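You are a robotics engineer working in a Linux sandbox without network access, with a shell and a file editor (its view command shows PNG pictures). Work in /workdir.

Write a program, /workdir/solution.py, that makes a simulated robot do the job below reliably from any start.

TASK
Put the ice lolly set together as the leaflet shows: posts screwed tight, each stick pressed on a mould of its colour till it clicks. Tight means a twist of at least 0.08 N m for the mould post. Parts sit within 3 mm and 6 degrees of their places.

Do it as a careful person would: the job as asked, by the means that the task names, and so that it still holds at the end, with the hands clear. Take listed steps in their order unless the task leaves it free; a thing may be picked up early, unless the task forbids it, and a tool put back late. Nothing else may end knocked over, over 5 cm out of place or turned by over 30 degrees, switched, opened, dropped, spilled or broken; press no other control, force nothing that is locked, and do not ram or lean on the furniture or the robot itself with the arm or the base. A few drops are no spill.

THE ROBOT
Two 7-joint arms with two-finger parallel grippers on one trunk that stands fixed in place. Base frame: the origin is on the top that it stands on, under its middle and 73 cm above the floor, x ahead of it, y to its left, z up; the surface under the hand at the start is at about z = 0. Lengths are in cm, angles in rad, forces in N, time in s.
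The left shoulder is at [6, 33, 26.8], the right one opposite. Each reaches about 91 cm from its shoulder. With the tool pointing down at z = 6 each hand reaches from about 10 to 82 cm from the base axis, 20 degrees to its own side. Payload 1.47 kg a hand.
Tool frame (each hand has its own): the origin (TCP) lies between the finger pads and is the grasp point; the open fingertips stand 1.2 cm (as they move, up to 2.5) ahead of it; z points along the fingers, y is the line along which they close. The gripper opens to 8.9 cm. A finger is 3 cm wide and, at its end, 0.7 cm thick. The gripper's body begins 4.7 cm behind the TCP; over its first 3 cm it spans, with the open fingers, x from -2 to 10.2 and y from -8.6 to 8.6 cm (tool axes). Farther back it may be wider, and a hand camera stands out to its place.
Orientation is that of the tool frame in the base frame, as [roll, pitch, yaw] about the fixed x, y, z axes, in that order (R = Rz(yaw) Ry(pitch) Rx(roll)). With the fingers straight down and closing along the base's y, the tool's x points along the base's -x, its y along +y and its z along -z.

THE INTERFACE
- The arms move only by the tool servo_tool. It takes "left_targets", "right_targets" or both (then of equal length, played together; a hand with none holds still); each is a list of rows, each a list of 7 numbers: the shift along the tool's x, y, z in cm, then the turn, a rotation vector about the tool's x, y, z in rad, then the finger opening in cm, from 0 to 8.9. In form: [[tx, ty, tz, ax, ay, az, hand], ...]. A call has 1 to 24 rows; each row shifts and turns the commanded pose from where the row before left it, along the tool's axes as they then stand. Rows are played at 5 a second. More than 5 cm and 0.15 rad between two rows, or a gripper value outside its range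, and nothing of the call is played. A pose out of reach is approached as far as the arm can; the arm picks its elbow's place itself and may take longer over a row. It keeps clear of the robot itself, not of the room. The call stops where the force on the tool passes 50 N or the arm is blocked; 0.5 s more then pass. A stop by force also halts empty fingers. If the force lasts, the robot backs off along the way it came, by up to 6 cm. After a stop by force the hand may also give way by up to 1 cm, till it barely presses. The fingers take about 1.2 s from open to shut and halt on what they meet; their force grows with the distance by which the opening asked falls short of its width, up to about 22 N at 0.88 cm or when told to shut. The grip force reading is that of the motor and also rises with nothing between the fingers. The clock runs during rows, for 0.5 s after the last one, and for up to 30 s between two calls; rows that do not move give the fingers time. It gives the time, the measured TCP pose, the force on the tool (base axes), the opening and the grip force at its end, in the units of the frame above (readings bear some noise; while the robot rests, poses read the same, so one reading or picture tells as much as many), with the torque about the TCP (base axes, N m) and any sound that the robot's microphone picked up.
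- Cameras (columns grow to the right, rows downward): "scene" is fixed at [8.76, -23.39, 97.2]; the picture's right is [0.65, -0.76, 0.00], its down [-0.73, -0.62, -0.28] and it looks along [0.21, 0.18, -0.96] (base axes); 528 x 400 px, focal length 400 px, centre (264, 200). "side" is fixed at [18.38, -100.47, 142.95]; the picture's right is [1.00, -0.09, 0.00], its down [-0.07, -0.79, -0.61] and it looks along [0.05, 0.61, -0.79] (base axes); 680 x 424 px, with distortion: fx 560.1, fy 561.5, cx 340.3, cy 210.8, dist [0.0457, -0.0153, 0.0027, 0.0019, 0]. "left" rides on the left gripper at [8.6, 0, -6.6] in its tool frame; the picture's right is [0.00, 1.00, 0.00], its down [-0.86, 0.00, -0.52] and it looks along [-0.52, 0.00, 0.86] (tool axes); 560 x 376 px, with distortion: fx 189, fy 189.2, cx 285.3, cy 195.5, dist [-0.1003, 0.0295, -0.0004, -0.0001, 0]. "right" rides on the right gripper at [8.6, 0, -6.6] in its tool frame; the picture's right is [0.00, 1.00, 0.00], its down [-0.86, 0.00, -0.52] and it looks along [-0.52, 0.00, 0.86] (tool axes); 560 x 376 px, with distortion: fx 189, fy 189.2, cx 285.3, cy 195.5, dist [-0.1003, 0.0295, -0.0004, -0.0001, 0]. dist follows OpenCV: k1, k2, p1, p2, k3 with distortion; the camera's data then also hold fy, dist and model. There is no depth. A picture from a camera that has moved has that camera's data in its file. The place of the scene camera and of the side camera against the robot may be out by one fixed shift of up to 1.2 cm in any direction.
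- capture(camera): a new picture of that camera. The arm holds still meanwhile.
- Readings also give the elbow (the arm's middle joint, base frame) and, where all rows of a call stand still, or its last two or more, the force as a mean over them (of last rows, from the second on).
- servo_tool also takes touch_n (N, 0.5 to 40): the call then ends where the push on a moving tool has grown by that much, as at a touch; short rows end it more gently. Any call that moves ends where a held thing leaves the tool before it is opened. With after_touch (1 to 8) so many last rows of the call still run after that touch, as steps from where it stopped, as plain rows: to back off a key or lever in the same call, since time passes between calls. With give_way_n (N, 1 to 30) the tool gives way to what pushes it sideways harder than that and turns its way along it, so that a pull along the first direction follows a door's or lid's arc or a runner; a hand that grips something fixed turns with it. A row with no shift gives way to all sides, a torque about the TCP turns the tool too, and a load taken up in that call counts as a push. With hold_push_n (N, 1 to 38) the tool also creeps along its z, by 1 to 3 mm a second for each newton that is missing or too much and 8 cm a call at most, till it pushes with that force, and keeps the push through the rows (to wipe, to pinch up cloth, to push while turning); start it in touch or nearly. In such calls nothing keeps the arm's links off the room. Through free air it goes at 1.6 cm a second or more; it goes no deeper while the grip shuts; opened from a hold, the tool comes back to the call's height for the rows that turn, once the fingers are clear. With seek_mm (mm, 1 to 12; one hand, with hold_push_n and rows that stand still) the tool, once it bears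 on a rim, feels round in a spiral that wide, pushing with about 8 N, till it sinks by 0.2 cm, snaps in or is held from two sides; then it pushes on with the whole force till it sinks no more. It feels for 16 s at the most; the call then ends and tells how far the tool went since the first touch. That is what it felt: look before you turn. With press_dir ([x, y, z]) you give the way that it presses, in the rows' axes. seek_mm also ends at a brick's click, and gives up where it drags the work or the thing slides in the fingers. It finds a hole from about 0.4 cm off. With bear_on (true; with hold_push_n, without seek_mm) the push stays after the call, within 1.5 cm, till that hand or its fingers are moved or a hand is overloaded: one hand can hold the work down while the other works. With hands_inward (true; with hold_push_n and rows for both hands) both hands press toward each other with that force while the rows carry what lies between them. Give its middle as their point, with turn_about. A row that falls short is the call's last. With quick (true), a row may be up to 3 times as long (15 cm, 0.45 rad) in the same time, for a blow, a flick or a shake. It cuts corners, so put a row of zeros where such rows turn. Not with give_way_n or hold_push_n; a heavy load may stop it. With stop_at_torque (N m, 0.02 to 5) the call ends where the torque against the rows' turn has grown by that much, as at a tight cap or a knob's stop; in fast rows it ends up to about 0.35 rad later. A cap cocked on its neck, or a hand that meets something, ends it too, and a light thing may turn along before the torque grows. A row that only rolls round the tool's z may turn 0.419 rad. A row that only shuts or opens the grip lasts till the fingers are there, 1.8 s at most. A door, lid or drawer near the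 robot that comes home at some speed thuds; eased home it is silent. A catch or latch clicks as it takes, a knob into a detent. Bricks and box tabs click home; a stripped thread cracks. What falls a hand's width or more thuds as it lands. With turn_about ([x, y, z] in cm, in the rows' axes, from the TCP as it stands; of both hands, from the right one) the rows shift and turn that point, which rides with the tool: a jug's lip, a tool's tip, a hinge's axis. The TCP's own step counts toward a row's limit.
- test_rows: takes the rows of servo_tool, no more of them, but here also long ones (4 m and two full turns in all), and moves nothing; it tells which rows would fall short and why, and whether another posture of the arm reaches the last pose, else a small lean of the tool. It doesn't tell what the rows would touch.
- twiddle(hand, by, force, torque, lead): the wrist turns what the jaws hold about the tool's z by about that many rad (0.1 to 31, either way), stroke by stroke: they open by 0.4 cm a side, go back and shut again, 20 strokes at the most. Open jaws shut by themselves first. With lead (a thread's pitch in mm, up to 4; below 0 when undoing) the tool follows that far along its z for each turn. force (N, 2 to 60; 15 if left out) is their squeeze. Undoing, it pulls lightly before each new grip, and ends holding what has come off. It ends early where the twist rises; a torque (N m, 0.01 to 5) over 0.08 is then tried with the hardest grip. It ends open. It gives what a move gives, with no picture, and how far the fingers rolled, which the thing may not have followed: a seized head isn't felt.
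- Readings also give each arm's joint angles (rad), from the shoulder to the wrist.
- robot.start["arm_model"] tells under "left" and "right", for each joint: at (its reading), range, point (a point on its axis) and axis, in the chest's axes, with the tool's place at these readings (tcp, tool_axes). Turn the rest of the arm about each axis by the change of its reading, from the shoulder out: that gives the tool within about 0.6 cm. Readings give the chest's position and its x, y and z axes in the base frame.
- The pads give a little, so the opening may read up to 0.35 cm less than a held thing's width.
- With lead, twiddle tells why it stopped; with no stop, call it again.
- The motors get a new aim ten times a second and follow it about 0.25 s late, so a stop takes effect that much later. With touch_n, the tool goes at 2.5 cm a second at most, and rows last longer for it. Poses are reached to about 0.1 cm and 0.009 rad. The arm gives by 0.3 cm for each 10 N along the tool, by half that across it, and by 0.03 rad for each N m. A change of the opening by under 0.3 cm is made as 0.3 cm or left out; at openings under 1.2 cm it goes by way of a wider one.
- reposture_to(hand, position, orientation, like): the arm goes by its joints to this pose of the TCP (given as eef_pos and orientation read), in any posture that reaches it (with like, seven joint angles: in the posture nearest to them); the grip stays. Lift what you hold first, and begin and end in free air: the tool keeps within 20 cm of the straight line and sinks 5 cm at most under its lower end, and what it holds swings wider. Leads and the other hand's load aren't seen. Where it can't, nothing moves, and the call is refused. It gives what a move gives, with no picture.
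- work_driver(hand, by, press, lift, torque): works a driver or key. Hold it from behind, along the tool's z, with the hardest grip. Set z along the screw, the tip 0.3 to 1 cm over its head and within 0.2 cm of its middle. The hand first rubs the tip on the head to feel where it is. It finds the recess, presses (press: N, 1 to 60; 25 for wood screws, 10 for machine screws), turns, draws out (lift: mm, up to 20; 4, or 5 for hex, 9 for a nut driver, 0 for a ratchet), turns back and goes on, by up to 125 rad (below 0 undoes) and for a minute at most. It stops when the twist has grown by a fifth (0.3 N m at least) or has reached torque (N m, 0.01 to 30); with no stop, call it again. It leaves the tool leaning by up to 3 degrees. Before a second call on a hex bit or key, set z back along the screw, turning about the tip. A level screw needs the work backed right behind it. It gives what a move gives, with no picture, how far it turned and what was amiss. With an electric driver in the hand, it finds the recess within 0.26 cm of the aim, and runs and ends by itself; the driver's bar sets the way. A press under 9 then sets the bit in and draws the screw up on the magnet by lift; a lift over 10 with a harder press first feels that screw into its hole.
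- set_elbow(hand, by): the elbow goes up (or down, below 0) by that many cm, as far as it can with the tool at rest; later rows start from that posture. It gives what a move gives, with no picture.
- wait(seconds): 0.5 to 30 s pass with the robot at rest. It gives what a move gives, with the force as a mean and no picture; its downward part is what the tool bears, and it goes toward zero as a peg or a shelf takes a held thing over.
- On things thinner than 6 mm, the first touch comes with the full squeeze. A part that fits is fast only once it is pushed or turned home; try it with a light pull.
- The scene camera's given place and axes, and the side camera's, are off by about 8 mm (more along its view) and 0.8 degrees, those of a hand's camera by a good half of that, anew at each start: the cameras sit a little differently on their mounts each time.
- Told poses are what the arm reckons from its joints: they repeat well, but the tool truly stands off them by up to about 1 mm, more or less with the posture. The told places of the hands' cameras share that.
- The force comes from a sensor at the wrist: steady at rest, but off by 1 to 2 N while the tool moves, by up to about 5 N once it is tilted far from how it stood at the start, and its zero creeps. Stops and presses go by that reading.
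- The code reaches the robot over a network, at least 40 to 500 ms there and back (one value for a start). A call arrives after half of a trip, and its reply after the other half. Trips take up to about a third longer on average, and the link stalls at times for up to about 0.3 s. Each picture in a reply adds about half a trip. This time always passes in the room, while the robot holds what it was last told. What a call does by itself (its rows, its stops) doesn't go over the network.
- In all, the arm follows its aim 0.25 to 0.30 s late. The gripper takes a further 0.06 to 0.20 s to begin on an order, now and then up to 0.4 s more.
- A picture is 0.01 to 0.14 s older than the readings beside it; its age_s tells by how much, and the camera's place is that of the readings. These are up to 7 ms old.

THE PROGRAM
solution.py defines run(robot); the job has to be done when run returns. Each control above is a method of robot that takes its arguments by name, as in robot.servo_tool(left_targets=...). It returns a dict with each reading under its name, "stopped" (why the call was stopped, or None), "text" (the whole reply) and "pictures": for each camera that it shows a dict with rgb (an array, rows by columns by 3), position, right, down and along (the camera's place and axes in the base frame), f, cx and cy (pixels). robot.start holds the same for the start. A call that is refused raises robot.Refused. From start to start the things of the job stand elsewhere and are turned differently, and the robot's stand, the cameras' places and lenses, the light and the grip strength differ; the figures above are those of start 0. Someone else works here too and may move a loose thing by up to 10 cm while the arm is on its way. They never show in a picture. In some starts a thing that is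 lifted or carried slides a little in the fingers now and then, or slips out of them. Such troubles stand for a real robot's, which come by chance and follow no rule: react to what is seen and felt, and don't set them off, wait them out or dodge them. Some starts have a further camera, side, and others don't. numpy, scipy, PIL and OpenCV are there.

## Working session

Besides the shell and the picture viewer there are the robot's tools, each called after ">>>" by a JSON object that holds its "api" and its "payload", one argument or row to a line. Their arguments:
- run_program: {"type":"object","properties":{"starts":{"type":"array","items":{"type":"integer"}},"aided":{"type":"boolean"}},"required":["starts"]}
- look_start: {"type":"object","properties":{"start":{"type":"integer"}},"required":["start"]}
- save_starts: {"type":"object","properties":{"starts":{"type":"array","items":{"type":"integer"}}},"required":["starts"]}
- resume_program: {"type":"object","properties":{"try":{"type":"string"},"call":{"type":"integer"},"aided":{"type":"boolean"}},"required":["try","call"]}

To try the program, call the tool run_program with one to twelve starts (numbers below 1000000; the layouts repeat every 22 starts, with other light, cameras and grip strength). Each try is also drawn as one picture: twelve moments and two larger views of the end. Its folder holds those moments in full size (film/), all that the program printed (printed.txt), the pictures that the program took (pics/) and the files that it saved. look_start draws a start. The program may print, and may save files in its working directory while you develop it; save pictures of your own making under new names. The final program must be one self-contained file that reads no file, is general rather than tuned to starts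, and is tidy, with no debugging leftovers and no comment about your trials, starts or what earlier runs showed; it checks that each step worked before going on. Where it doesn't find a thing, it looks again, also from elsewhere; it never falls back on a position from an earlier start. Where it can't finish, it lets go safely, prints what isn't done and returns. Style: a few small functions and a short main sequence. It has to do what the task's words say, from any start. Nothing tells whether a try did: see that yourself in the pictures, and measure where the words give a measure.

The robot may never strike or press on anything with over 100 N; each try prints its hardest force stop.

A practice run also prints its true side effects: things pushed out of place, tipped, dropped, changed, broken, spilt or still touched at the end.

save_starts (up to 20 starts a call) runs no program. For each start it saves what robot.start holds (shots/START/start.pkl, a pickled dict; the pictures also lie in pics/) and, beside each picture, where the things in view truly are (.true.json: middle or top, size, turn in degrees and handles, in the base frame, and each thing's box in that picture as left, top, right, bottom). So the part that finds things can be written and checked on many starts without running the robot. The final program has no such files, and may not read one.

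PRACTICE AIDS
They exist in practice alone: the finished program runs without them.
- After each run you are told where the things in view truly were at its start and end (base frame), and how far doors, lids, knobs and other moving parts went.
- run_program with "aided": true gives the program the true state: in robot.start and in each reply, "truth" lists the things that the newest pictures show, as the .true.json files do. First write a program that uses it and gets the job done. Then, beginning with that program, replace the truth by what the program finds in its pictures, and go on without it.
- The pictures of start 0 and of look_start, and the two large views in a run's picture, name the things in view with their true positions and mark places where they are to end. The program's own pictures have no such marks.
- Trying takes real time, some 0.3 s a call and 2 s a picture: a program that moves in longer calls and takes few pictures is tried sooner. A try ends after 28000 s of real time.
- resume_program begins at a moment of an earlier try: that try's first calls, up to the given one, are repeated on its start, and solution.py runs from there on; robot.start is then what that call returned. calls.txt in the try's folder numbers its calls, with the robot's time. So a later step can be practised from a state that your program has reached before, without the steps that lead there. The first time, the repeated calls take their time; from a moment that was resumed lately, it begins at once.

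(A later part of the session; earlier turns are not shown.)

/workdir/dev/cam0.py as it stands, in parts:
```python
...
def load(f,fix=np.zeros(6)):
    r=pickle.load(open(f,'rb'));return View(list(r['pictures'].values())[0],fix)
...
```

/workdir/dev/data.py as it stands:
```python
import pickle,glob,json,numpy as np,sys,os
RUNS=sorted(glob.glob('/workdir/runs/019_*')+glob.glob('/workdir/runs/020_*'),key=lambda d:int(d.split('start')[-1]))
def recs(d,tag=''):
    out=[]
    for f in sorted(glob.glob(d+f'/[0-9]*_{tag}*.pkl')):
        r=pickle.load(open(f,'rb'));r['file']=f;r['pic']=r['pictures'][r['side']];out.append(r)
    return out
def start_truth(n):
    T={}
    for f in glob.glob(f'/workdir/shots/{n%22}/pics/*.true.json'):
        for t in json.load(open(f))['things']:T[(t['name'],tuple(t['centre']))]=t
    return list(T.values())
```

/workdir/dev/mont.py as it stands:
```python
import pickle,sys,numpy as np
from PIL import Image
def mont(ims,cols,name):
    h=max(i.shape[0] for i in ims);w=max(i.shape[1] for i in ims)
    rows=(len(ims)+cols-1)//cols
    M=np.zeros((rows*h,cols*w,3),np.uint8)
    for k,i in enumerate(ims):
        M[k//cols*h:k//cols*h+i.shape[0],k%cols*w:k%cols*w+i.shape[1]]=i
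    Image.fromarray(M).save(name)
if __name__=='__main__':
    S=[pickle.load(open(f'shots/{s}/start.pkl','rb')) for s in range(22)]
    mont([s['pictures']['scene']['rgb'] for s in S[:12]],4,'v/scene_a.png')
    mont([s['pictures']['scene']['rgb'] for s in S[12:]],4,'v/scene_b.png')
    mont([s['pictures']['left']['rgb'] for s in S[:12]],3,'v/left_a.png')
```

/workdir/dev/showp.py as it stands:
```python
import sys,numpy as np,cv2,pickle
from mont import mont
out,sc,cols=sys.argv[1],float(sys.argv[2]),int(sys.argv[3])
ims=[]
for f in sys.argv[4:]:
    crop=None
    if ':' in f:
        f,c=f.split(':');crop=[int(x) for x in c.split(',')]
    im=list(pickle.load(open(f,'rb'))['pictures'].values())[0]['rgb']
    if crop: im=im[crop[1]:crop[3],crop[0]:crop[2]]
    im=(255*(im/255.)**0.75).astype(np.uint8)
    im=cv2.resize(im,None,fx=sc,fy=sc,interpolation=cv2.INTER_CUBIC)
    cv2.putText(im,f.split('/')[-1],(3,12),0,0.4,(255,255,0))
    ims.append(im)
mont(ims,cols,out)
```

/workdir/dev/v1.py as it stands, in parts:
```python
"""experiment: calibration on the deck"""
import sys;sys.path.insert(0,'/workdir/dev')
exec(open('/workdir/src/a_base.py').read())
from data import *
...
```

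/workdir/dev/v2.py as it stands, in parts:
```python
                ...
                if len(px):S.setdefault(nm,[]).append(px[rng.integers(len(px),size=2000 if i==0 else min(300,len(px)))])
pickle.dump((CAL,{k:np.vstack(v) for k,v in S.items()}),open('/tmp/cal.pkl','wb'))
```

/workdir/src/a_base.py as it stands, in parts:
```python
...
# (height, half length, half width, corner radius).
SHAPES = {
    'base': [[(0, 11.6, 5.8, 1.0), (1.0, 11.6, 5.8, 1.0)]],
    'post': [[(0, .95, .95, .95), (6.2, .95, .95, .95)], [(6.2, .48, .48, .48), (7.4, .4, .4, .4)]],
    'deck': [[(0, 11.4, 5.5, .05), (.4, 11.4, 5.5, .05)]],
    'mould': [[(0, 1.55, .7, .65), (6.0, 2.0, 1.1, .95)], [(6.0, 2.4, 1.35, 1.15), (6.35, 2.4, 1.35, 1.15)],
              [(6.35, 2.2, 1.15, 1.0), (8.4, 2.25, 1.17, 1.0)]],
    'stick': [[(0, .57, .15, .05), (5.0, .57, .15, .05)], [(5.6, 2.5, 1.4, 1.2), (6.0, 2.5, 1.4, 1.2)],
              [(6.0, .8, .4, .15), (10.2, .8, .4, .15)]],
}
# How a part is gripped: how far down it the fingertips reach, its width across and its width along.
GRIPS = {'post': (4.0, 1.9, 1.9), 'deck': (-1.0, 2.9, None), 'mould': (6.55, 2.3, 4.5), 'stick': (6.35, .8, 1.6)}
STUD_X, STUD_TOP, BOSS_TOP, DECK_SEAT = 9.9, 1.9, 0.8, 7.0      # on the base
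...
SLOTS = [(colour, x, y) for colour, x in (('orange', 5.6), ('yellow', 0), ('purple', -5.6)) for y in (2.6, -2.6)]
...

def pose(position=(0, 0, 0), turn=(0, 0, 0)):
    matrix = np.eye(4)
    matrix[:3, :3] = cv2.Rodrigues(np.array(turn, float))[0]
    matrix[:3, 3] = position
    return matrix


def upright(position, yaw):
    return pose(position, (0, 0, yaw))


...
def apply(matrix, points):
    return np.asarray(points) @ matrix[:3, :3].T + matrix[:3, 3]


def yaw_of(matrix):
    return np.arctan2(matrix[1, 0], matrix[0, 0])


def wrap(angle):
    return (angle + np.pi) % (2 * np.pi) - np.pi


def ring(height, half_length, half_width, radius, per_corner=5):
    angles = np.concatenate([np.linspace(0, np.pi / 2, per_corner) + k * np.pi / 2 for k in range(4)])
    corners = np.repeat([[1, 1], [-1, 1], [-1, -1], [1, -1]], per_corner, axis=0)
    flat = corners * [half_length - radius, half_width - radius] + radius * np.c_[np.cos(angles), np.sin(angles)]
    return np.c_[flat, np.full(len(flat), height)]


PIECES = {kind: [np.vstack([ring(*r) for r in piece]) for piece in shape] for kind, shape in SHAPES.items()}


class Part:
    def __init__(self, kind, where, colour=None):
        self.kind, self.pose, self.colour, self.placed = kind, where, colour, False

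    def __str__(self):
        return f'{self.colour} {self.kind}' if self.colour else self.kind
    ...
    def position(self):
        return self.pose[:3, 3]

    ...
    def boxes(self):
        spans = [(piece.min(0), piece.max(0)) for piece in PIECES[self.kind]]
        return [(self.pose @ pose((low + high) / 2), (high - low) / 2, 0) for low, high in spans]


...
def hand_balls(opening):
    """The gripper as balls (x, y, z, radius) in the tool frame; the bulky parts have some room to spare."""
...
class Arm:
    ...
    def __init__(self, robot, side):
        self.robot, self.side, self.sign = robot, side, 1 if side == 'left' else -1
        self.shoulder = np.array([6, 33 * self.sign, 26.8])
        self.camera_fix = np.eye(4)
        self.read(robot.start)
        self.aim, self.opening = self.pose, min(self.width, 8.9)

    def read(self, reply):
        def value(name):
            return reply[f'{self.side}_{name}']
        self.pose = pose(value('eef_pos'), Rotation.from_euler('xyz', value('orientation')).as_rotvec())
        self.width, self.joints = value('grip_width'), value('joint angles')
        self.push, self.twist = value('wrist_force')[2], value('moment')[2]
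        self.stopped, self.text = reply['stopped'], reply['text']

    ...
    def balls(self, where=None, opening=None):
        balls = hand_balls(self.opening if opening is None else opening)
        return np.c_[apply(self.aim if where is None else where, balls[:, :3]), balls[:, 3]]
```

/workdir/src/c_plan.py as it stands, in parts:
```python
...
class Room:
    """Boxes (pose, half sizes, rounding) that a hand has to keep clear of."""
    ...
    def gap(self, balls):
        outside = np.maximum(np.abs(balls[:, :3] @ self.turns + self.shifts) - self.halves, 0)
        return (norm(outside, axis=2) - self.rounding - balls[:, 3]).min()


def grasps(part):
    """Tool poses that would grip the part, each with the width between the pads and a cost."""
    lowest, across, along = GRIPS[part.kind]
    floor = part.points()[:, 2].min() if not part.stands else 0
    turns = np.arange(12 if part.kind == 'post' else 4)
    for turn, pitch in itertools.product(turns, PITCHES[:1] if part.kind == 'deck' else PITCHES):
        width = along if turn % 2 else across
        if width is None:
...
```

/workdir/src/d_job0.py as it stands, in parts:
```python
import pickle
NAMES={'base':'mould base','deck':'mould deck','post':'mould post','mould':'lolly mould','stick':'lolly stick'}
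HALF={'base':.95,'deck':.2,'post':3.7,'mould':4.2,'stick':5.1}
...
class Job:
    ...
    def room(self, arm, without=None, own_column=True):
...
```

View /workdir/v/a.png

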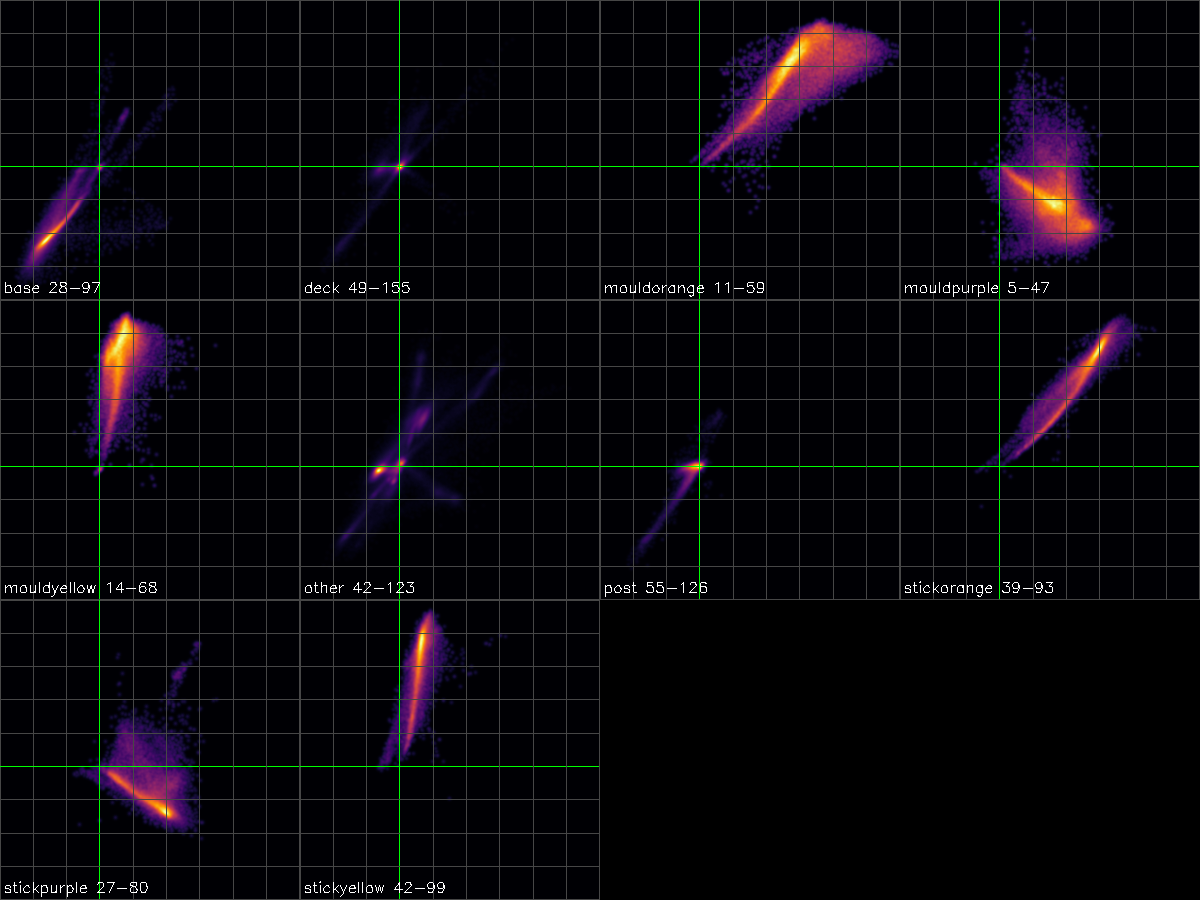

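```bash
cd /workdir && cat > src/b_vision.py <<'E'

# ------------------------------------------------------------------------------------ seeing

GRID = np.stack(np.meshgrid(np.arange(-12, 70, 0.5), np.arange(-95, 65, 0.5), indexing='ij'), -1)
SPHERE = np.array([p / norm(p) for p in itertools.product((-1, 0, 1), repeat=3) if any(p)])
# How far a fit may shift and turn a part (x, y, z, roll, pitch, yaw).
RESTING = np.array([2, 2, .02, .001, .001, .3])
LOOSE = np.array([1, 1, .4, .1, .1, .3])


def ramp(value, low, high):
    return np.clip((value - low) / (high - low), 0, 1)


def likeness(rgb, colour):
    """How much each pixel looks like the colour, from 0 to 1; in rgb the deck's white is 1."""
    red, green, blue = rgb.transpose(2, 0, 1)
    total = red + green + blue + 0.1
    rosy, warm = (red - green) / total, ((red + green) / 2 - blue) / total
    if colour == 'white':
        return 1.5 * np.minimum(rgb.min(2), 1.1)
    if colour == 'grey':
        return ramp(np.hypot(rosy - 0.005, warm), 0.065, 0.015) * ramp(total, 0.7, 1.1)
    if colour == 'blue':
        return ramp(-warm, 0.03, 0.13) * ramp(rosy, 0.02, -0.02)
    if colour == 'orange':
        return ramp(rosy - 0.55 * warm, 0, 0.08) * ramp(warm - 0.1 * rosy, 0, 0.06)
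    if colour == 'yellow':
        return ramp(warm - 2.2 * rosy, 0, 0.14) * ramp(warm, 0.03, 0.13)
    return ramp(rosy, 0.01, 0.09) * ramp(0.8 * rosy - warm, -0.02, 0.08)


def sample(image, pixels):
    columns, rows = pixels.astype(np.float32).transpose(2, 0, 1)
    return cv2.remap(image, columns, rows, cv2.INTER_LINEAR)


class View:
    """A picture from a hand's camera. The arm keeps what is learnt of that camera's mount and colour cast."""

    def __init__(self, arm, picture, hands):
        axes = Rotation.from_matrix(np.transpose([picture['right'], picture['down'], picture['along']]))
        self.arm, self.picture, self.told = arm, picture, pose(picture['position'], axes.as_rotvec())
        self.rgb, self.maps = cv2.GaussianBlur(picture['rgb'].astype(np.float32), (0, 0), 0.7), {}
        self.clear = np.zeros(self.rgb.shape[:2], np.float32)
        self.clear[4:-4, 4:-4] = 1
        for ball in hands:
            surface = ball[:3] + (ball[3] + 0.15) * SPHERE
            surface = surface[apply(inv(self.eye), surface)[:, 2] > 0.5]
            if len(surface) > 13:
                cv2.fillConvexPoly(self.clear, cv2.convexHull(self.project(surface).astype(np.int32)), 0)

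    @property
    def eye(self):
        return self.told @ pose(self.arm.mount[:3], self.arm.mount[3:])

    def project(self, points):
        local, lens = apply(inv(self.eye), points), self.picture
        x, y = np.clip(local[:, :2] / np.maximum(local[:, 2:], 0.01), -3, 3).T
        (k1, k2, p1, p2, k3), r2 = lens['dist'], x * x + y * y
        gain = 1 + r2 * (k1 + r2 * (k2 + r2 * k3)) + 2 * (p1 * y + p2 * x)
        return np.c_[(x * gain + p2 * r2) * lens['f'] + lens['cx'], (y * gain + p1 * r2) * lens['fy'] + lens['cy']] - 0.5

    def map(self, colour):
        key = (colour, *self.arm.white)
        if key not in self.maps:
            self.maps[key] = likeness(self.rgb / self.arm.white, colour).astype(np.float32)
        return self.maps[key]

    def shows(self, pixels):
        return sample(self.clear, pixels[None])[0] > 0.99

    def outline(self, part, room):
        """The visible points of the part's outline (in its own frame), their pixels and outward normals."""
        points, ahead, signs, owners, sides = [], [], [], [], []
        for index, (corners, sign) in enumerate(OUTLINES[part.kind]):
            pixels = self.project(apply(part.pose, corners))
            loop = cv2.convexHull(pixels.astype(np.float32), returnPoints=False)[:, 0]
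            loop = np.r_[loop, loop[0]]
            steps = np.diff(pixels[loop], axis=0)
            length = np.r_[0, np.cumsum(norm(steps, axis=1))]
            marks = np.linspace(0, length[-1], int(np.clip(length[-1] / 2.5, 8, 250)), endpoint=False)
            for store, at in ((points, marks), (ahead, marks + 0.2)):
                store.append(np.transpose([np.interp(at, length, axis) for axis in corners[loop].T]))
            signs, owners = signs + [sign] * len(marks), owners + [index] * len(marks)
            sides.append((pixels[loop[:-1]], steps[:, ::-1] * [1, -1] / (norm(steps, axis=1)[:, None] + 1e-9)))
        points = np.vstack(points)
        world = apply(part.pose, points)
        pixels = self.project(world)
        along = self.project(apply(part.pose, np.vstack(ahead))) - pixels
        normals = along[:, ::-1] * [1, -1] * (signs / (norm(along, axis=1) + 1e-9))[:, None]
        keep = self.shows(pixels) & self.shows(pixels + 2 * normals) & (norm(along, axis=1) > 0)
        if part.kind == 'deck':         # edges whose wall is in view are unsharp
            keep &= ((self.project(world - 0.4 * part.pose[:3, 2]) - pixels) * normals).sum(1) < 0.4
        else:
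            for index, (starts, outward) in enumerate(sides):
                keep &= np.equal(owners, index) | ((pixels @ outward.T - (starts * outward).sum(1)).max(1) > 0.5)
        keep[keep] = ~room.hides(self.eye[:3, 3], world[keep])
        return points[keep], pixels[keep], normals[keep]

    def edges(self, part, room, reach):
        """Outline points, their normals, and the pixels up to reach away where the part's colour ends."""
        points, pixels, normals = self.outline(part, room)
        if not len(points):
            return points, normals, pixels
        steps = np.arange(-reach - 1.5, reach + 1.6, 0.5)
        profile = sample(self.map(part.shade), pixels[:, None] + steps[:, None] * normals[:, None])
        fall, steps = profile[:, :-4] + profile[:, 1:-3] - profile[:, 3:-1] - profile[:, 4:], steps[2:-2]
        best = np.argmax((fall * np.exp(-0.35 * (steps / reach) ** 2))[:, 1:-1], axis=1) + 1
        before, peak, after = (fall[np.arange(len(fall)), best + k] for k in (-1, 0, 1))
        offset = steps[best] + np.clip(0.25 * (before - after) / np.minimum(before + after - 2 * peak, -1e-6), -.5, .5)
        found = peak > 0.15
        return points[found], normals[found], (pixels + offset[:, None] * normals)[found]


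def match(part, views, room):
    """How sharply the part's colour ends along its outline: near 0 where the part is not."""
    falls = [np.zeros(15)]
    for view in views:
        _, pixels, normals = view.outline(part, room)
        if len(pixels):
            inner, outer = sample(view.map(part.shade), np.array([pixels - 1.8 * normals, pixels + 1.8 * normals]))
            falls.append(inner - outer)
    return np.concatenate(falls).mean()


def fit(part, views, room, freedom, pivot=None, calibrate=None, reaches=(7, 4, 2.5, 2)):
    """Moves the part's pose, about pivot, till its outline lies on the edges in the views.

    With calibrate (an arm), that arm's camera mount is fitted too. It returns the match."""
    pivot = upright(part.points().mean(0), yaw_of(part.pose)) if pivot is None else pivot
    start, mount = inv(pivot) @ part.pose, None if calibrate is None else calibrate.mount
    spread = np.r_[freedom, 0.5, [] if calibrate is None else [1, 1, 1, .015, .015, .015]]

    def misses(state, found):
        part.pose = pivot @ pose(state[:3], state[3:6]) @ start
        if calibrate is not None:
            calibrate.mount = mount + state[7:]
        return np.concatenate([[]] + [((view.project(apply(part.pose, points)) - pixels) * normals).sum(1) + state[6]
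                                      for view, (points, normals, pixels) in zip(views, found) if len(points)])

    state = np.zeros(len(spread))
    for reach in reaches:
        found = [view.edges(part, room, reach) for view in views]
        miss = misses(state, found)
        slope = np.transpose([misses(state + 1e-4 * nudge, found) - miss for nudge in np.eye(len(state))]) / 1e-4
        step = np.zeros(len(state))
        for scale in reach / np.array([1, 2, 3, 4, 4]):
            weighted = slope.T / (1 + ((miss + slope @ step) / scale) ** 2) ** 2
            step = -np.linalg.solve(weighted @ slope + np.diag(spread ** -2), weighted @ miss + state * spread ** -2)
        state = state + step
        misses(state, found)
    return match(part, views, room)


def probes(kind):
    """Points just inside a part, and points just outside it."""
    inside, outside = [], [[(x + dx, y, 0.4) for _, x, y in SLOTS for dx in (-1, 0, 1)]] if kind == 'deck' else []
    for piece in SHAPES[kind]:
        low, high = np.array(piece[0]), np.array(piece[-1])
        for level in np.linspace(high, low, int((high[0] - low[0]) / 1.5) + 1):
            for store, by in ((inside, -min(0.7, level[2])), (outside, 1.1)):
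                corners = ring(level[0], *(level[1:3] + by), max(level[3] + by, 0), 2)
                store += [corners + share * (np.roll(corners, 1, axis=0) - corners)
                          for share in np.arange(0, 1, 4 / max(4, 2 * level[1]))]
    return np.vstack(inside), np.vstack(outside)


def spots(part, views, rests, allowed, count, floor=0.0):
    """The likeliest poses of the part, best first, among those that rest in one of the given ways."""
    layers, margin = {}, 28

    def layer(height):
        if height not in layers:
            points = np.c_[GRID.reshape(-1, 2), np.full(GRID.size // 2, height)]
            total, weight = 0, 0.3
            for view in views:
                pixels = view.project(points).reshape(GRID.shape)
                seen = sample(view.clear, pixels)
                total, weight = total + seen * sample(view.map(part.shade), pixels), weight + seen
            layers[height] = np.pad(total / weight, margin)
        return layers[height]

    turns = {'base': 36, 'deck': 36}.get(part.kind, 8)
    poses = [upright((0, 0, 0), yaw) @ rest for rest in rests for yaw in
             (np.arange(turns) * np.pi / turns if rest[2, 2] > 0.9 else np.arange(24) * np.pi / 12)]
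    scores = np.zeros((len(poses), *GRID.shape[:2]), np.float32)
    for score, where in zip(scores, poses):
        for points, sign in zip(probes(part.kind), (1, -1)):
            points = apply(where, points)
            points = points[points[:, 2] >= floor]
            for x, y, z in np.round(points * [2, 2, 1] + [margin, margin, 0]).astype(int):
                score += layer(z)[x:x + score.shape[0], y:y + score.shape[1]] * (sign / len(points))
    best, found = np.where(allowed, scores.max(0), -1), []
    for _ in range(count):
        cell = np.unravel_index(best.argmax(), best.shape)
        found.append((best[cell], pose((*GRID[cell], 0)) @ poses[scores[:, cell[0], cell[1]].argmax()]))
        best[norm(GRID - GRID[cell], axis=2) < 3] = -1
    return found
E
python3 - <<'E'
s=open('/workdir/src/a_base.py').read()
s=s.replace("""for kind, shape in SHAPES.items()}
""","""for kind, shape in SHAPES.items()}
# What is outlined in a picture: convex bodies (1) and holes (-1).
OUTLINES = {kind: [(piece, 1) for piece in pieces] for kind, pieces in PIECES.items()}
OUTLINES['deck'] = [(ring(.4, 11.4, 5.5, .02), 1)] + [(ring(.4, 2.05, 1.15, 1) + [x, y, 0], -1) for _, x, y in SLOTS]
OUTLINES['deck'] += [(ring(.4, .54, .54, .53) + [x, 0, 0], -1) for x in (STUD_X, -STUD_X)]
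""")
s=s.replace("""        self.kind, self.pose, self.colour, self.placed = kind, where, colour, False
""","""        self.kind, self.pose, self.colour, self.placed = kind, where, colour, False
        self.shade = colour or {'base': 'blue', 'post': 'grey', 'deck': 'white'}[kind]
""")
s=s.replace("        self.camera_fix = np.eye(4)\n","        self.mount, self.white = np.zeros(6), np.full(3, 150, np.float32)\n")
s=s.replace("'mould': (6.55, 2.3, 4.5)","'mould': (6.55, 2.3, 4.05)")
open('/workdir/src/a_base.py','w').write(s)
s=open('/workdir/src/c_plan.py').read()
s=s.replace("""- balls[:, 3]).min()
""","""- balls[:, 3]).min()

    def hides(self, eye, points):
        \"\"\"Which of the points lie behind a box, as seen from eye.\"\"\"
        start = eye[None] @ self.turns + self.shifts
        way = (points - eye) @ self.turns + 1e-9
        middle, half = -start / way, (self.halves + self.rounding[..., None] * 0.9) / np.abs(way)
        enter, leave = (middle - half).max(2), (middle + half).min(2)
        return ((0 < enter) & (enter < np.minimum(leave, 0.995))).any(0)
""",1)
open('/workdir/src/c_plan.py','w').write(s)
E
cat > dev/vis.py <<'E'
import sys,time;sys.path.insert(0,'/workdir/dev')
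for f in('a_base','b_vision','c_plan'):exec(open(f'/workdir/src/{f}.py').read())
from data import *
from mont import mont
np.set_printoptions(precision=2,suppress=True,linewidth=200)
NAMES={'base':'mould base','deck':'mould deck','post':'mould post','mould':'lolly mould','stick':'lolly stick'}
HALF={'base':.95,'deck':.2,'post':3.7,'mould':4.2,'stick':5.1}
class FArm:
    def __init__(s,cal=None):
        s.mount,s.white=(np.zeros(6),np.full(3,150,np.float32)) if cal is None else (cal[0][:6].copy(),np.float32(cal[1]))
def mkview(r,arm):
    b=hand_balls(r['width'])[:-2];v=View(arm,r['pic'],np.c_[apply(r['tool'],b[:,:3]),b[:,3]]);v.r=r;return v
def mkparts(r):
    P=[]
    for k,c,T,pl in r['parts']:
        p=Part(k,T.copy(),c);p.placed=pl;P.append(p)
    return P
def racks(P):
    return [(upright(p.position*[1,1,0]+[0,0,t/2],yaw_of(p.pose)),(3.4,2.4,t/2),0) for p in P if not p.placed and (t:={'mould':3.0,'stick':5.8}.get(p.kind))]
def mkroom(P,without,extra=[]):
    return Room([(pose((0,0,-60)),(1,1,1),0)]+extra+[b for p in P if p is not without for b in p.boxes()])
def err(part,truth):
    mid=apply(part.pose,(0,0,HALF[part.kind]));t=min([t for t in truth if t['name']==NAMES[part.kind]],key=lambda t:norm(mid-t['centre']))
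    return np.r_[mid-t['centre'],0 if part.kind=='post' else np.degrees(wrap(2*(yaw_of(part.pose)-np.radians(t['yaw'])))/2)]
def draw(v,parts,room,sc=4,size=50,shade=None):
    p=parts[0];c=v.project(p.points()).mean(0).round().astype(int);x0,y0=np.clip(c-size,0,[560-2*size,376-2*size])
    im=v.picture['rgb'] if shade is None else np.repeat((v.map(p.shade).clip(0,1)*255).astype(np.uint8)[...,None],3,2)
    im=(255*(im[y0:y0+2*size,x0:x0+2*size]/255.)**.7).astype(np.uint8);im=cv2.resize(im,None,fx=sc,fy=sc,interpolation=cv2.INTER_CUBIC)
    for p in parts:
        for q in v.outline(p,room)[1]:cv2.circle(im,tuple(((q-[x0,y0]+.5)*sc).astype(int).tolist()),1,(0,255,255),-1)
    return im
CAL=pickle.load(open('/tmp/cal.pkl','rb'))[0]
E
cat > dev/v4.py <<'E'
from vis import *
ims=[]
for tag in sys.argv[1:]:
  E=[];Q=[];t0=time.time();rng=np.random.default_rng(0)
  for d in RUNS:
    for k,r in enumerate(recs(d,tag)):
        v=mkview(r,FArm(CAL[d,r['side']]));P=mkparts(r);p=P[r['index']];room=mkroom(P,p,racks(P))
        p.pose=pose(np.r_[rng.normal(0,.2,2),0])@p.pose@upright((0,0,0),rng.normal(0,.03))
        q=fit(p,[v],room,RESTING);e=err(p,r['truth']);E.append(e);Q.append(q)
        if k==1 and len(ims)<4*(sys.argv.index(tag)) :ims+=[draw(v,[p],room,5,36),draw(v,[p],room,5,36,1)]
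  E=np.array(E);print(tag,len(E),'mean',E.mean(0),'rms',np.sqrt((E**2).mean(0)),'max',abs(E).max(0),'q',np.percentile(Q,[0,10,50,100]),round((time.time()-t0)/len(E),3))
mont(ims,4,'v/a.png')
E
python3 dev/v4.py pre_post pre_mould pre_stick pre_deck
```

```text
pre_post 28 mean [ 0.01 -0.05 -0.    0.  ] rms [0.06 0.08 0.   0.  ] max [0.13 0.25 0.   0.  ] q [0.27 0.4  0.53 0.65] 0.02
pre_mould 63 mean [-0.01  0.05 -0.    0.24] rms [0.06 0.12 0.   1.23] max [0.15 0.28 0.   3.06] q [0.39 0.49 0.61 0.71] 0.019
pre_stick 46 mean [-0.02 -0.01 -0.    0.12] rms [0.05 0.07 0.   0.6 ] max [0.1  0.17 0.   1.31] q [0.62 0.66 0.69 0.76] 0.019
pre_deck 14 mean [-0.   -0.01  0.    0.01] rms [0.06 0.05 0.01 0.29] max [0.12 0.08 0.01 0.58] q [0.71 0.78 0.89 0.94] 0.049
```

View /workdir/v/a.png

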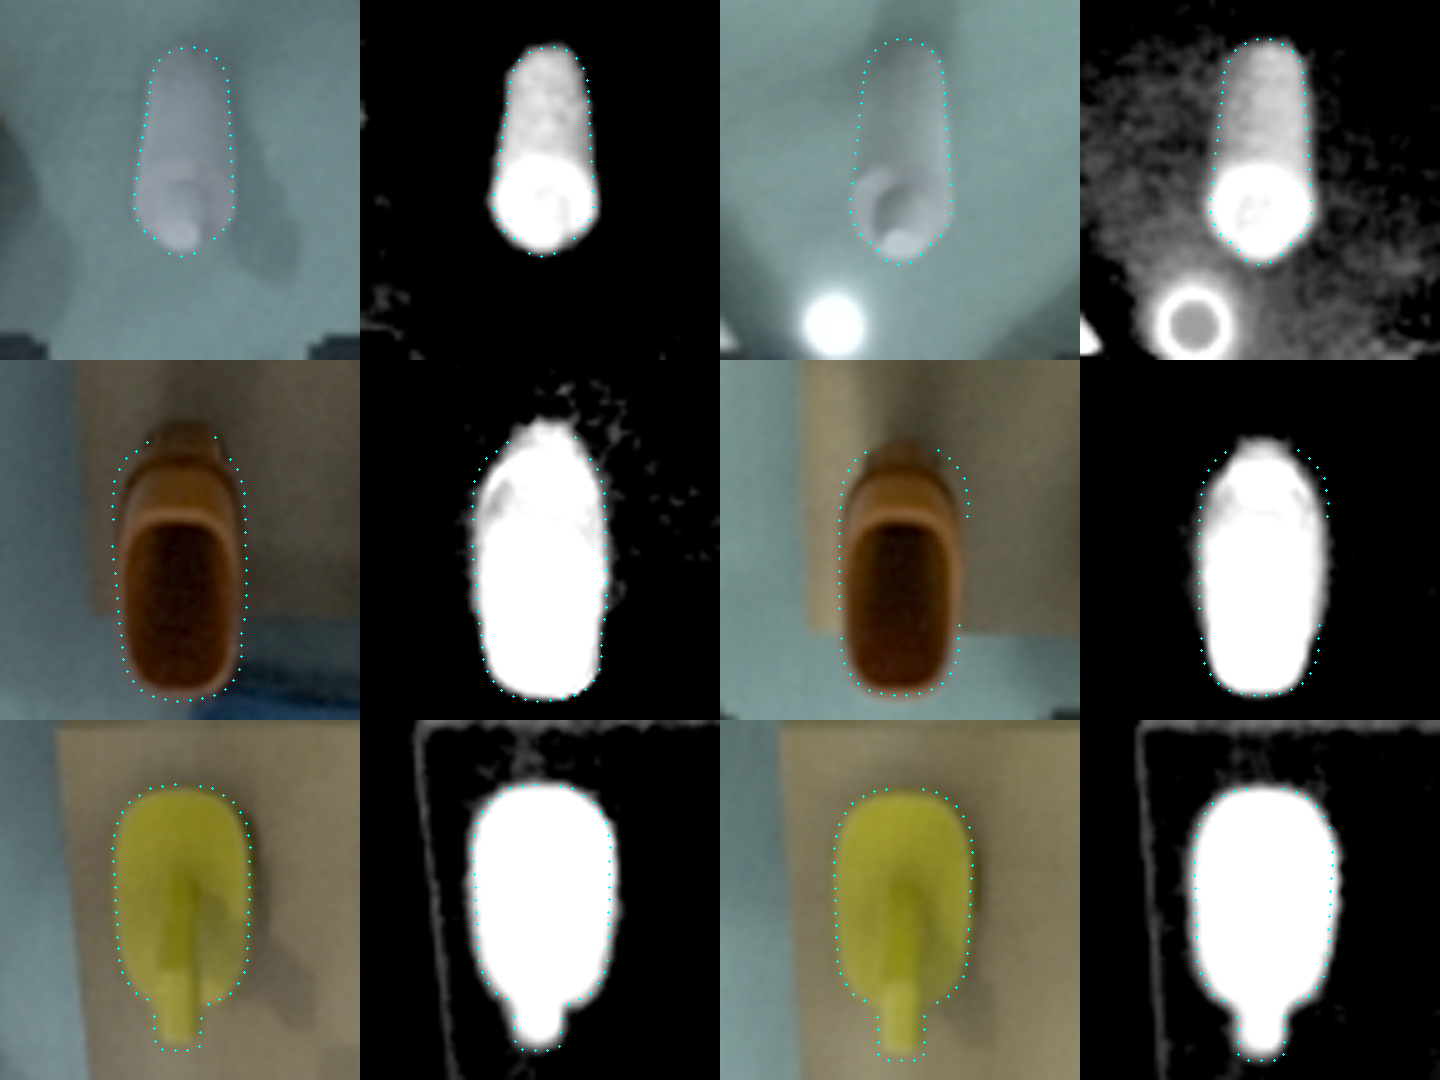

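```bash
cd /workdir && cat > dev/v5.py <<'E'
from vis import *
from scipy.optimize import least_squares
kind=sys.argv[1]
M={'mould':(lambda s:[[(0,1.55,.7,.65),(6.0,s[0],s[1],s[1]*.95)],[(s[2],s[3],s[4],s[4]*s[5]),(s[6],s[3],s[4],s[4]*s[5])],[(6.3,s[7],s[8],s[8]*s[9]),(8.4,s[7],s[8],s[8]*s[9])]],[1.9,1.05,6,2.3,1.35,.9,6.3,2.05,1.15,.85]),
'stick':(lambda s:[[(0,.57,.15,.05),(5.0,.57,.15,.05)],[(s[0],s[1],s[2],s[3]*s[2]),(s[4],s[1],s[2],s[3]*s[2])],[(6,s[5],s[6],.15),(10.2,s[5],s[6],.15)]],[5.6,2.5,1.4,.85,6,.8,.4]),
'post':(lambda s:[[(0,s[0],s[0],s[0]),(s[1],s[0],s[0],s[0])],[(6.2,s[2],s[2],s[2]),(7.4,s[3],s[3],s[3])]],[.95,6.2,.48,.4]),
'base':(lambda s:[[(0,s[0],s[1],s[2]),(s[3],s[4],s[5],s[2])]],[11.6,5.8,1,1,11.6,5.8])}[kind]
s=np.array(M[1],float);obs=[]
def setshape(s):
    PIECES[kind]=[np.vstack([ring(*r) for r in pc]) for pc in M[0](s)];OUTLINES[kind]=[(p,1) for p in PIECES[kind]]
setshape(s)
for d in RUNS:
    R=recs(d,'calib')+recs(d,'pre_'+kind)+recs(d,'done_'+kind)[:3]
    for r in R:
        v=mkview(r,FArm(CAL[d,r['side']]));P=mkparts(r)
        C=[p for p in P if p.kind==kind and norm(p.position-v.eye[:3,3])<(40 if kind=='base' else 26)]
        for p in sorted(C,key=lambda p:norm(p.position-v.eye[:3,3]))[:2]:
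            if r['tag']=='done_mould' and not p.placed:continue
            room=mkroom(P,p,racks(P))
            if fit(p,[v],room,np.array([.3,.3,.001,.001,.001,.05]),reaches=(4,2.5))<.45:continue
            pts,uv,n=v.outline(p,room)
            if len(pts)<25:continue
            st=np.arange(-3,3.1,.25);pr=sample(v.rgb/v.arm.white,uv[:,None]+st[:,None]*n[:,None]);g=norm(pr[:,:-4]-pr[:,4:],axis=2);k=g.argmax(1);ok=(k>0)&(k<g.shape[1]-1)&(g.max(1)>.05)
            own=np.array([np.argmin([abs(np.clip(q[2],pc[:,2].min(),pc[:,2].max())-q[2])*9+cv2.pointPolygonTest(cv2.convexHull(v.project(apply(p.pose,pc)).astype(np.float32)),tuple(u.tolist()),True).__abs__() for pc in PIECES[kind]]) for q,u in zip(pts,uv)])
            if ok.sum()>20:obs.append([v,p.pose,(uv+n*st[2:-2][k][:,None])[ok],n[ok],own[ok],np.zeros(3)])
obs=obs[::max(1,len(obs)//150)]
def res(o,x,pcs):
    v,T,q,n,own,_=o;T=T@upright((x[0],x[1],0),x[2]);r=np.zeros(len(q))
    for i,pc in enumerate(pcs):
        m=own==i;r[m]=(n[m]@v.project(apply(T,pc)).T).max(1)-(n[m]*q[m]).sum(1)
    return r
pcs=lambda s:[np.vstack([ring(*r) for r in pc]) for pc in M[0](s)]
for it in range(5):
    pc=pcs(s)
    for o in obs:o[5]=least_squares(lambda x:np.r_[res(o,x,pc),x/[.2,.2,.03]],o[5],loss='cauchy',f_scale=.5,max_nfev=5).x
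    def f(s):
        pc=pcs(s);return np.concatenate([res(o,o[5],pc) for o in obs]+[(s-M[1])*10])
    s=least_squares(f,s,loss='cauchy',f_scale=.5,max_nfev=5).x
print(kind,len(obs),s,1.48*np.median(abs(f(s))))
E
(python3 dev/v5.py mould; python3 dev/v5.py post) & (python3 dev/v5.py stick; python3 dev/v5.py base); wait; python3 dev/showp.py v/a.png 3 3 runs/009_start1/00_broad.pkl:180,60,390,300 runs/009_start1/01_thin.pkl:180,60,390,300 runs/009_start1/03_mbroad.pkl:180,60,390,300
```

```text
stick 96 [5.97 2.5  1.34 0.94 6.09 0.71 0.33] 0.43328187452656264
mould 119 [2.   1.21 6.33 2.35 1.25 0.96 6.36 2.04 1.04 0.89] 0.5316704900357058
post 31 [0.95 6.19 0.48 0.32] 0.34995593817720533
base 109 [11.61  5.52  1.15  0.93 11.54  5.79] 0.48623558457878174
```

View /workdir/v/a.png

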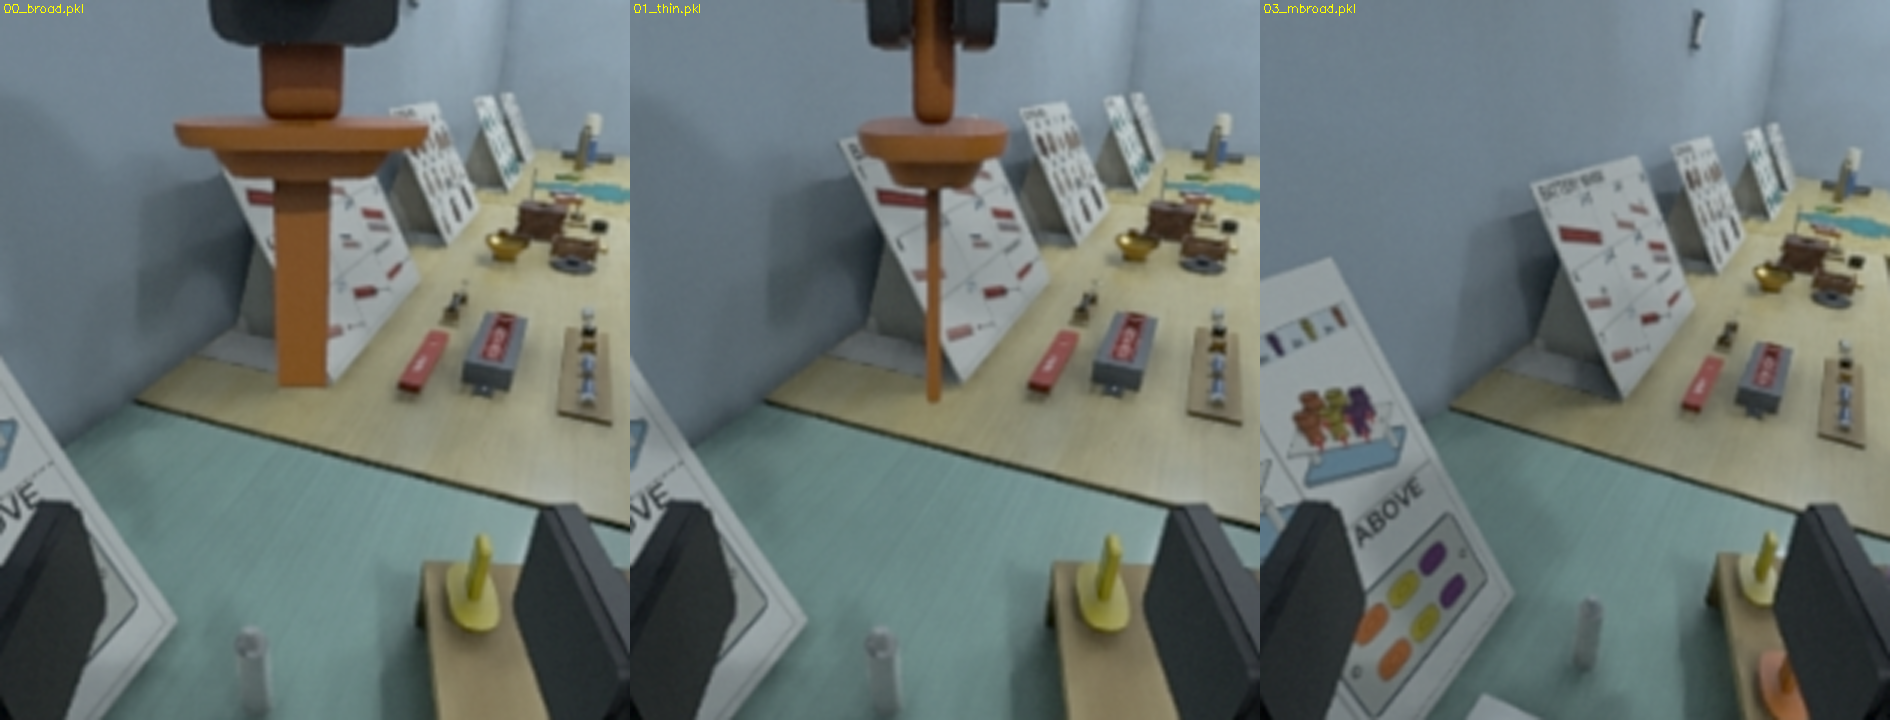

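```bash
cd /workdir && python3 - <<'E'
s=open('/workdir/src/a_base.py').read()
a=s.index("SHAPES = {");b=s.index("# How a part is gripped")
s=s[:a]+"""SHAPES = {
    'base': [[(0, 11.4, 5.55, 1.0), (1.0, 11.57, 5.8, 1.15)]],
    'post': [[(0, .95, .95, .94), (6.2, .95, .95, .94)], [(6.2, .48, .48, .47), (7.4, .35, .35, .34)]],
    'deck': [[(0, 11.4, 5.5, .05), (.4, 11.4, 5.5, .05)]],
    'mould': [[(0, 1.55, .7, .65), (6.0, 1.92, 1.1, 1.0)], [(6.0, 2.33, 1.3, 1.22), (6.3, 2.33, 1.3, 1.22)],
              [(6.3, 2.0, 1.1, .98), (8.4, 2.03, 1.12, .98)]],
    'stick': [[(0, .57, .15, .05), (5.6, .57, .15, .05)], [(5.65, 2.45, 1.33, 1.25), (6.05, 2.5, 1.38, 1.28)],
              [(6.05, .78, .39, .2), (10.2, .78, .39, .2)]],
}
"""+s[b:]
open('/workdir/src/a_base.py','w').write(s)
E
python3 dev/v4.py pre_post pre_mould pre_stick; cat > dev/v6.py <<'E'
from vis import *
REST={'base':0,'deck':2.0,'post':0,'mould':.6,'stick':.8};FLOOR={'mould':3.4,'stick':6.0}
for d in RUNS[int(sys.argv[1])::2]:
    t0=time.time();arms={s:FArm() for s in('left','right')};S=[mkview(r,arms[r['side']]) for r in recs(d,'survey')];C=[mkview(r,arms[r['side']]) for r in recs(d,'calib')]
    truth=start_truth(int(d.split('start')[-1]));free=mkroom([],None);ALL=np.ones(GRID.shape[:2],bool);print('==',d[-7:])
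    for a in arms.values():a.white[:]=1.6*np.median([np.median(v.rgb[:200]) for v in S if v.arm is a])
    deck=Part('deck',None);sp=spots(deck,S,[pose((0,0,2))],ALL,3);deck.pose=sp[0][1]
    print('deck',np.array([s for s,_ in sp]),err(deck,truth),end=' ')
    for a in arms.values():
        fit(deck,[v for v in S if v.arm is a],free,RESTING)
        V=[v for v in C if v.arm is a];q=fit(deck,V,free,np.array([2,2,.002,.001,.001,.3]),calibrate=a,reaches=(14,9,6,3,2,2))
        a.white=np.median(np.vstack([sample(v.rgb,v.project(apply(deck.pose,np.c_[np.linspace(-8,8,30),np.zeros(30),np.full(30,.4)]))[None])[0] for v in V]),0)
        print('| %.2f'%q,err(deck,truth),abs(a.mount-CAL[d,V[0].r['side']][0][:6]).max().round(2),end=' ')
    print();P=[deck];ok=(abs(GRID[...,1]-deck.position[1])<50)&(GRID[...,0]<deck.position[0]+14)
    for kind,col,n in [('base',None,1)]+[(k,c,2) for k in('stick','mould') for c in('orange','yellow','purple')]+[('post',None,2)]:
        out=[];al=ok&((GRID[...,0]<deck.position[0]+6.5)|(kind=='post'))
        for sc,T in spots(Part(kind,None,col),S+C,[pose((0,0,REST[kind]))],al,n+2,FLOOR.get(kind,0)):
            p=Part(kind,T,col);room=mkroom(P,None,racks([p]));V=sorted(S+C,key=lambda v:norm(v.eye[:3,3]-p.position)+1e3*(not v.shows(v.project(p.points().mean(0)[None]))[0]))[:5]
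            q=fit(p,V,room,RESTING,reaches=(4,3,2));out.append((sc,q,err(p,truth),p))
        P+=[o[3] for o in out[:n]]
        print(' ',kind,col,' '.join('(%.2f %.2f e%.1f a%d)'%(s,q,norm(e[:2]),abs(e[3])) for s,q,e,_ in out))
    print('  t',round(time.time()-t0,1))
E
python3 dev/v6.py 0 > /tmp/a.txt & python3 dev/v6.py 1 >/tmp/b.txt; wait; head -44 /tmp/a.txt
```

```text
pre_post 28 mean [ 0.01 -0.05 -0.    0.  ] rms [0.07 0.09 0.   0.  ] max [0.12 0.28 0.   0.  ] q [0.26 0.4  0.54 0.65] 0.018
pre_mould 63 mean [ 0.   -0.04  0.   -0.02] rms [0.06 0.1  0.   1.41] max [0.16 0.24 0.   5.76] q [0.33 0.59 0.64 0.73] 0.019
pre_stick 46 mean [-0.01 -0.03  0.    0.09] rms [0.04 0.1  0.   0.58] max [0.09 0.24 0.   1.34] q [0.57 0.64 0.69 0.77] 0.017
== _start0
deck [0.69 0.53 0.43] [ 0.2  0.  -0.   3. ] | 0.81 [ 0.05 -0.12  0.01  0.31] 0.01 | 0.83 [-0.05 -0.03  0.    0.49] 0.0 
  base None (0.92 0.65 e0.1 a0) (0.47 0.12 e3.1 a22) (0.46 0.15 e2.6 a19)
  stick orange (0.50 0.75 e0.1 a4) (0.48 0.23 e52.0 a23) (0.46 0.63 e0.1 a3) (0.38 0.20 e42.8 a2)
  stick yellow (0.50 0.72 e0.3 a5) (0.49 0.59 e0.1 a4) (0.41 0.28 e51.2 a9) (0.40 0.21 e42.6 a41)
  stick purple (0.60 0.80 e0.0 a3) (0.46 0.65 e0.1 a3) (0.46 0.30 e53.2 a3) (0.42 0.18 e42.6 a23)
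  mould orange (0.71 0.57 e0.1 a16) (0.70 0.82 e0.1 a5) (0.53 0.43 e2.6 a36) (0.51 0.17 e43.4 a3)
  mould yellow (0.71 0.69 e0.2 a0) (0.62 0.63 e0.2 a1) (0.52 0.23 e52.3 a2) (0.45 0.20 e43.7 a37)
  mould purple (0.75 0.64 e0.2 a6) (0.72 0.72 e0.1 a0) (0.52 0.11 e43.2 a26) (0.52 0.39 e1.8 a24)
  post None (0.76 0.47 e0.1 a0) (0.65 0.21 e19.3 a0) (0.64 0.45 e0.2 a0) (0.60 0.18 e17.6 a0)
  t 2.8
== _start2
deck [0.68 0.49 0.48] [ 0.  -0.1  0.   2. ] | 0.86 [-0.    0.1  -0.01  0.18] 0.01 | 0.89 [ 0.01  0.05 -0.02  0.15] 0.01 
  base None (0.91 0.75 e0.1 a0) (0.49 0.12 e3.7 a25) (0.44 0.13 e3.0 a22)
  stick orange (0.53 0.73 e0.1 a1) (0.49 0.72 e0.1 a1) (0.43 0.29 e51.5 a7) (0.38 0.14 e42.2 a22)
  stick yellow (0.51 0.70 e0.2 a0) (0.47 0.51 e0.1 a4) (0.41 0.25 e50.4 a41) (0.39 0.32 e43.0 a6)
  stick purple (0.59 0.82 e0.2 a1) (0.50 0.77 e0.2 a4) (0.48 0.45 e52.0 a11) (0.40 0.17 e40.8 a7)
  mould orange (0.79 0.71 e0.4 a1) (0.69 0.71 e0.0 a2) (0.64 0.21 e43.5 a29) (0.58 0.19 e51.5 a20)
  mould yellow (0.69 0.72 e0.1 a1) (0.64 0.57 e0.2 a4) (0.52 0.35 e1.7 a40) (0.51 0.13 e41.9 a5)
  mould purple (0.79 0.77 e0.0 a0) (0.77 0.68 e0.2 a0) (0.59 0.19 e42.5 a31) (0.52 0.14 e51.2 a13)
  post None (0.80 0.71 e0.1 a0) (0.80 0.64 e0.0 a0) (0.69 0.24 e14.6 a0) (0.67 0.20 e14.7 a0)
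  t 2.7
== _start4
deck [0.61 0.45 0.44] [-0.5 -1.   0.   0. ] | 0.84 [-0.02 -0.18 -0.   -0.18] 0.01 | 0.79 [ 0.03 -0.02 -0.01 -0.1 ] 0.03 
  base None (0.93 0.75 e0.1 a0) (0.40 0.14 e3.2 a21) (0.40 0.35 e8.2 a89)
  stick orange (0.55 0.66 e0.1 a2) (0.54 0.78 e0.1 a3) (0.46 0.21 e51.7 a13) (0.41 0.05 e41.9 a22)
  stick yellow (0.52 0.71 e0.0 a5) (0.50 0.66 e0.0 a2) (0.41 0.17 e49.4 a65) (0.39 0.16 e41.9 a63)
  stick purple (0.61 0.78 e0.1 a2) (0.48 0.63 e0.0 a0) (0.46 0.22 e52.2 a11) (0.42 0.15 e41.2 a85)
  mould orange (0.74 0.62 e0.1 a4) (0.72 0.71 e0.1 a1) (0.58 0.17 e42.5 a21) (0.57 0.31 e51.0 a4)
  mould yellow (0.68 0.59 e0.1 a2) (0.68 0.70 e0.2 a3) (0.51 0.26 e52.2 a14) (0.44 0.12 e42.2 a32)
  mould purple (0.72 0.75 e0.2 a0) (0.69 0.57 e0.2 a2) (0.54 0.16 e41.4 a45) (0.51 0.20 e51.9 a31)
  post None (0.77 0.62 e0.2 a0) (0.70 0.43 e0.4 a0) (0.67 0.22 e19.9 a0) (0.66 0.19 e20.1 a0)
  t 2.7
== _start7
deck [0.65 0.48 0.45] [0.4 0.4 0.  0. ] | 0.86 [-0.1  -0.01 -0.   -0.04] 0.01 | 0.82 [0.13 0.07 0.   0.07] 0.0 
  base None (0.92 0.78 e0.1 a0) (0.46 0.09 e2.9 a22) (0.43 0.11 e2.8 a22)
  stick orange (0.56 0.65 e0.2 a0) (0.53 0.67 e0.1 a4) (0.35 0.29 e46.5 a16) (0.34 0.24 e37.6 a11)
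  stick yellow (0.49 0.57 e0.2 a3) (0.47 0.69 e0.2 a5) (0.34 0.16 e37.5 a4) (0.32 0.21 e47.4 a55)
  stick purple (0.55 0.73 e0.2 a7) (0.48 0.67 e0.2 a11) (0.40 0.26 e47.1 a20) (0.36 0.20 e38.3 a79)
  mould orange (0.66 0.66 e0.1 a0) (0.57 0.55 e0.5 a5) (0.54 0.10 e38.4 a28) (0.51 0.14 e46.7 a43)
  mould yellow (0.67 0.69 e0.1 a0) (0.57 0.64 e0.2 a0) (0.51 0.15 e47.2 a4) (0.45 0.10 e36.8 a39)
  mould purple (0.69 0.71 e0.0 a9) (0.67 0.68 e0.1 a2) (0.52 0.16 e37.2 a48) (0.47 0.16 e45.7 a40)
  post None (0.76 0.55 e0.2 a0) (0.64 0.16 e18.1 a0) (0.61 0.09 e13.9 a0) (0.56 0.16 e11.4 a0)
  t 2.7
```

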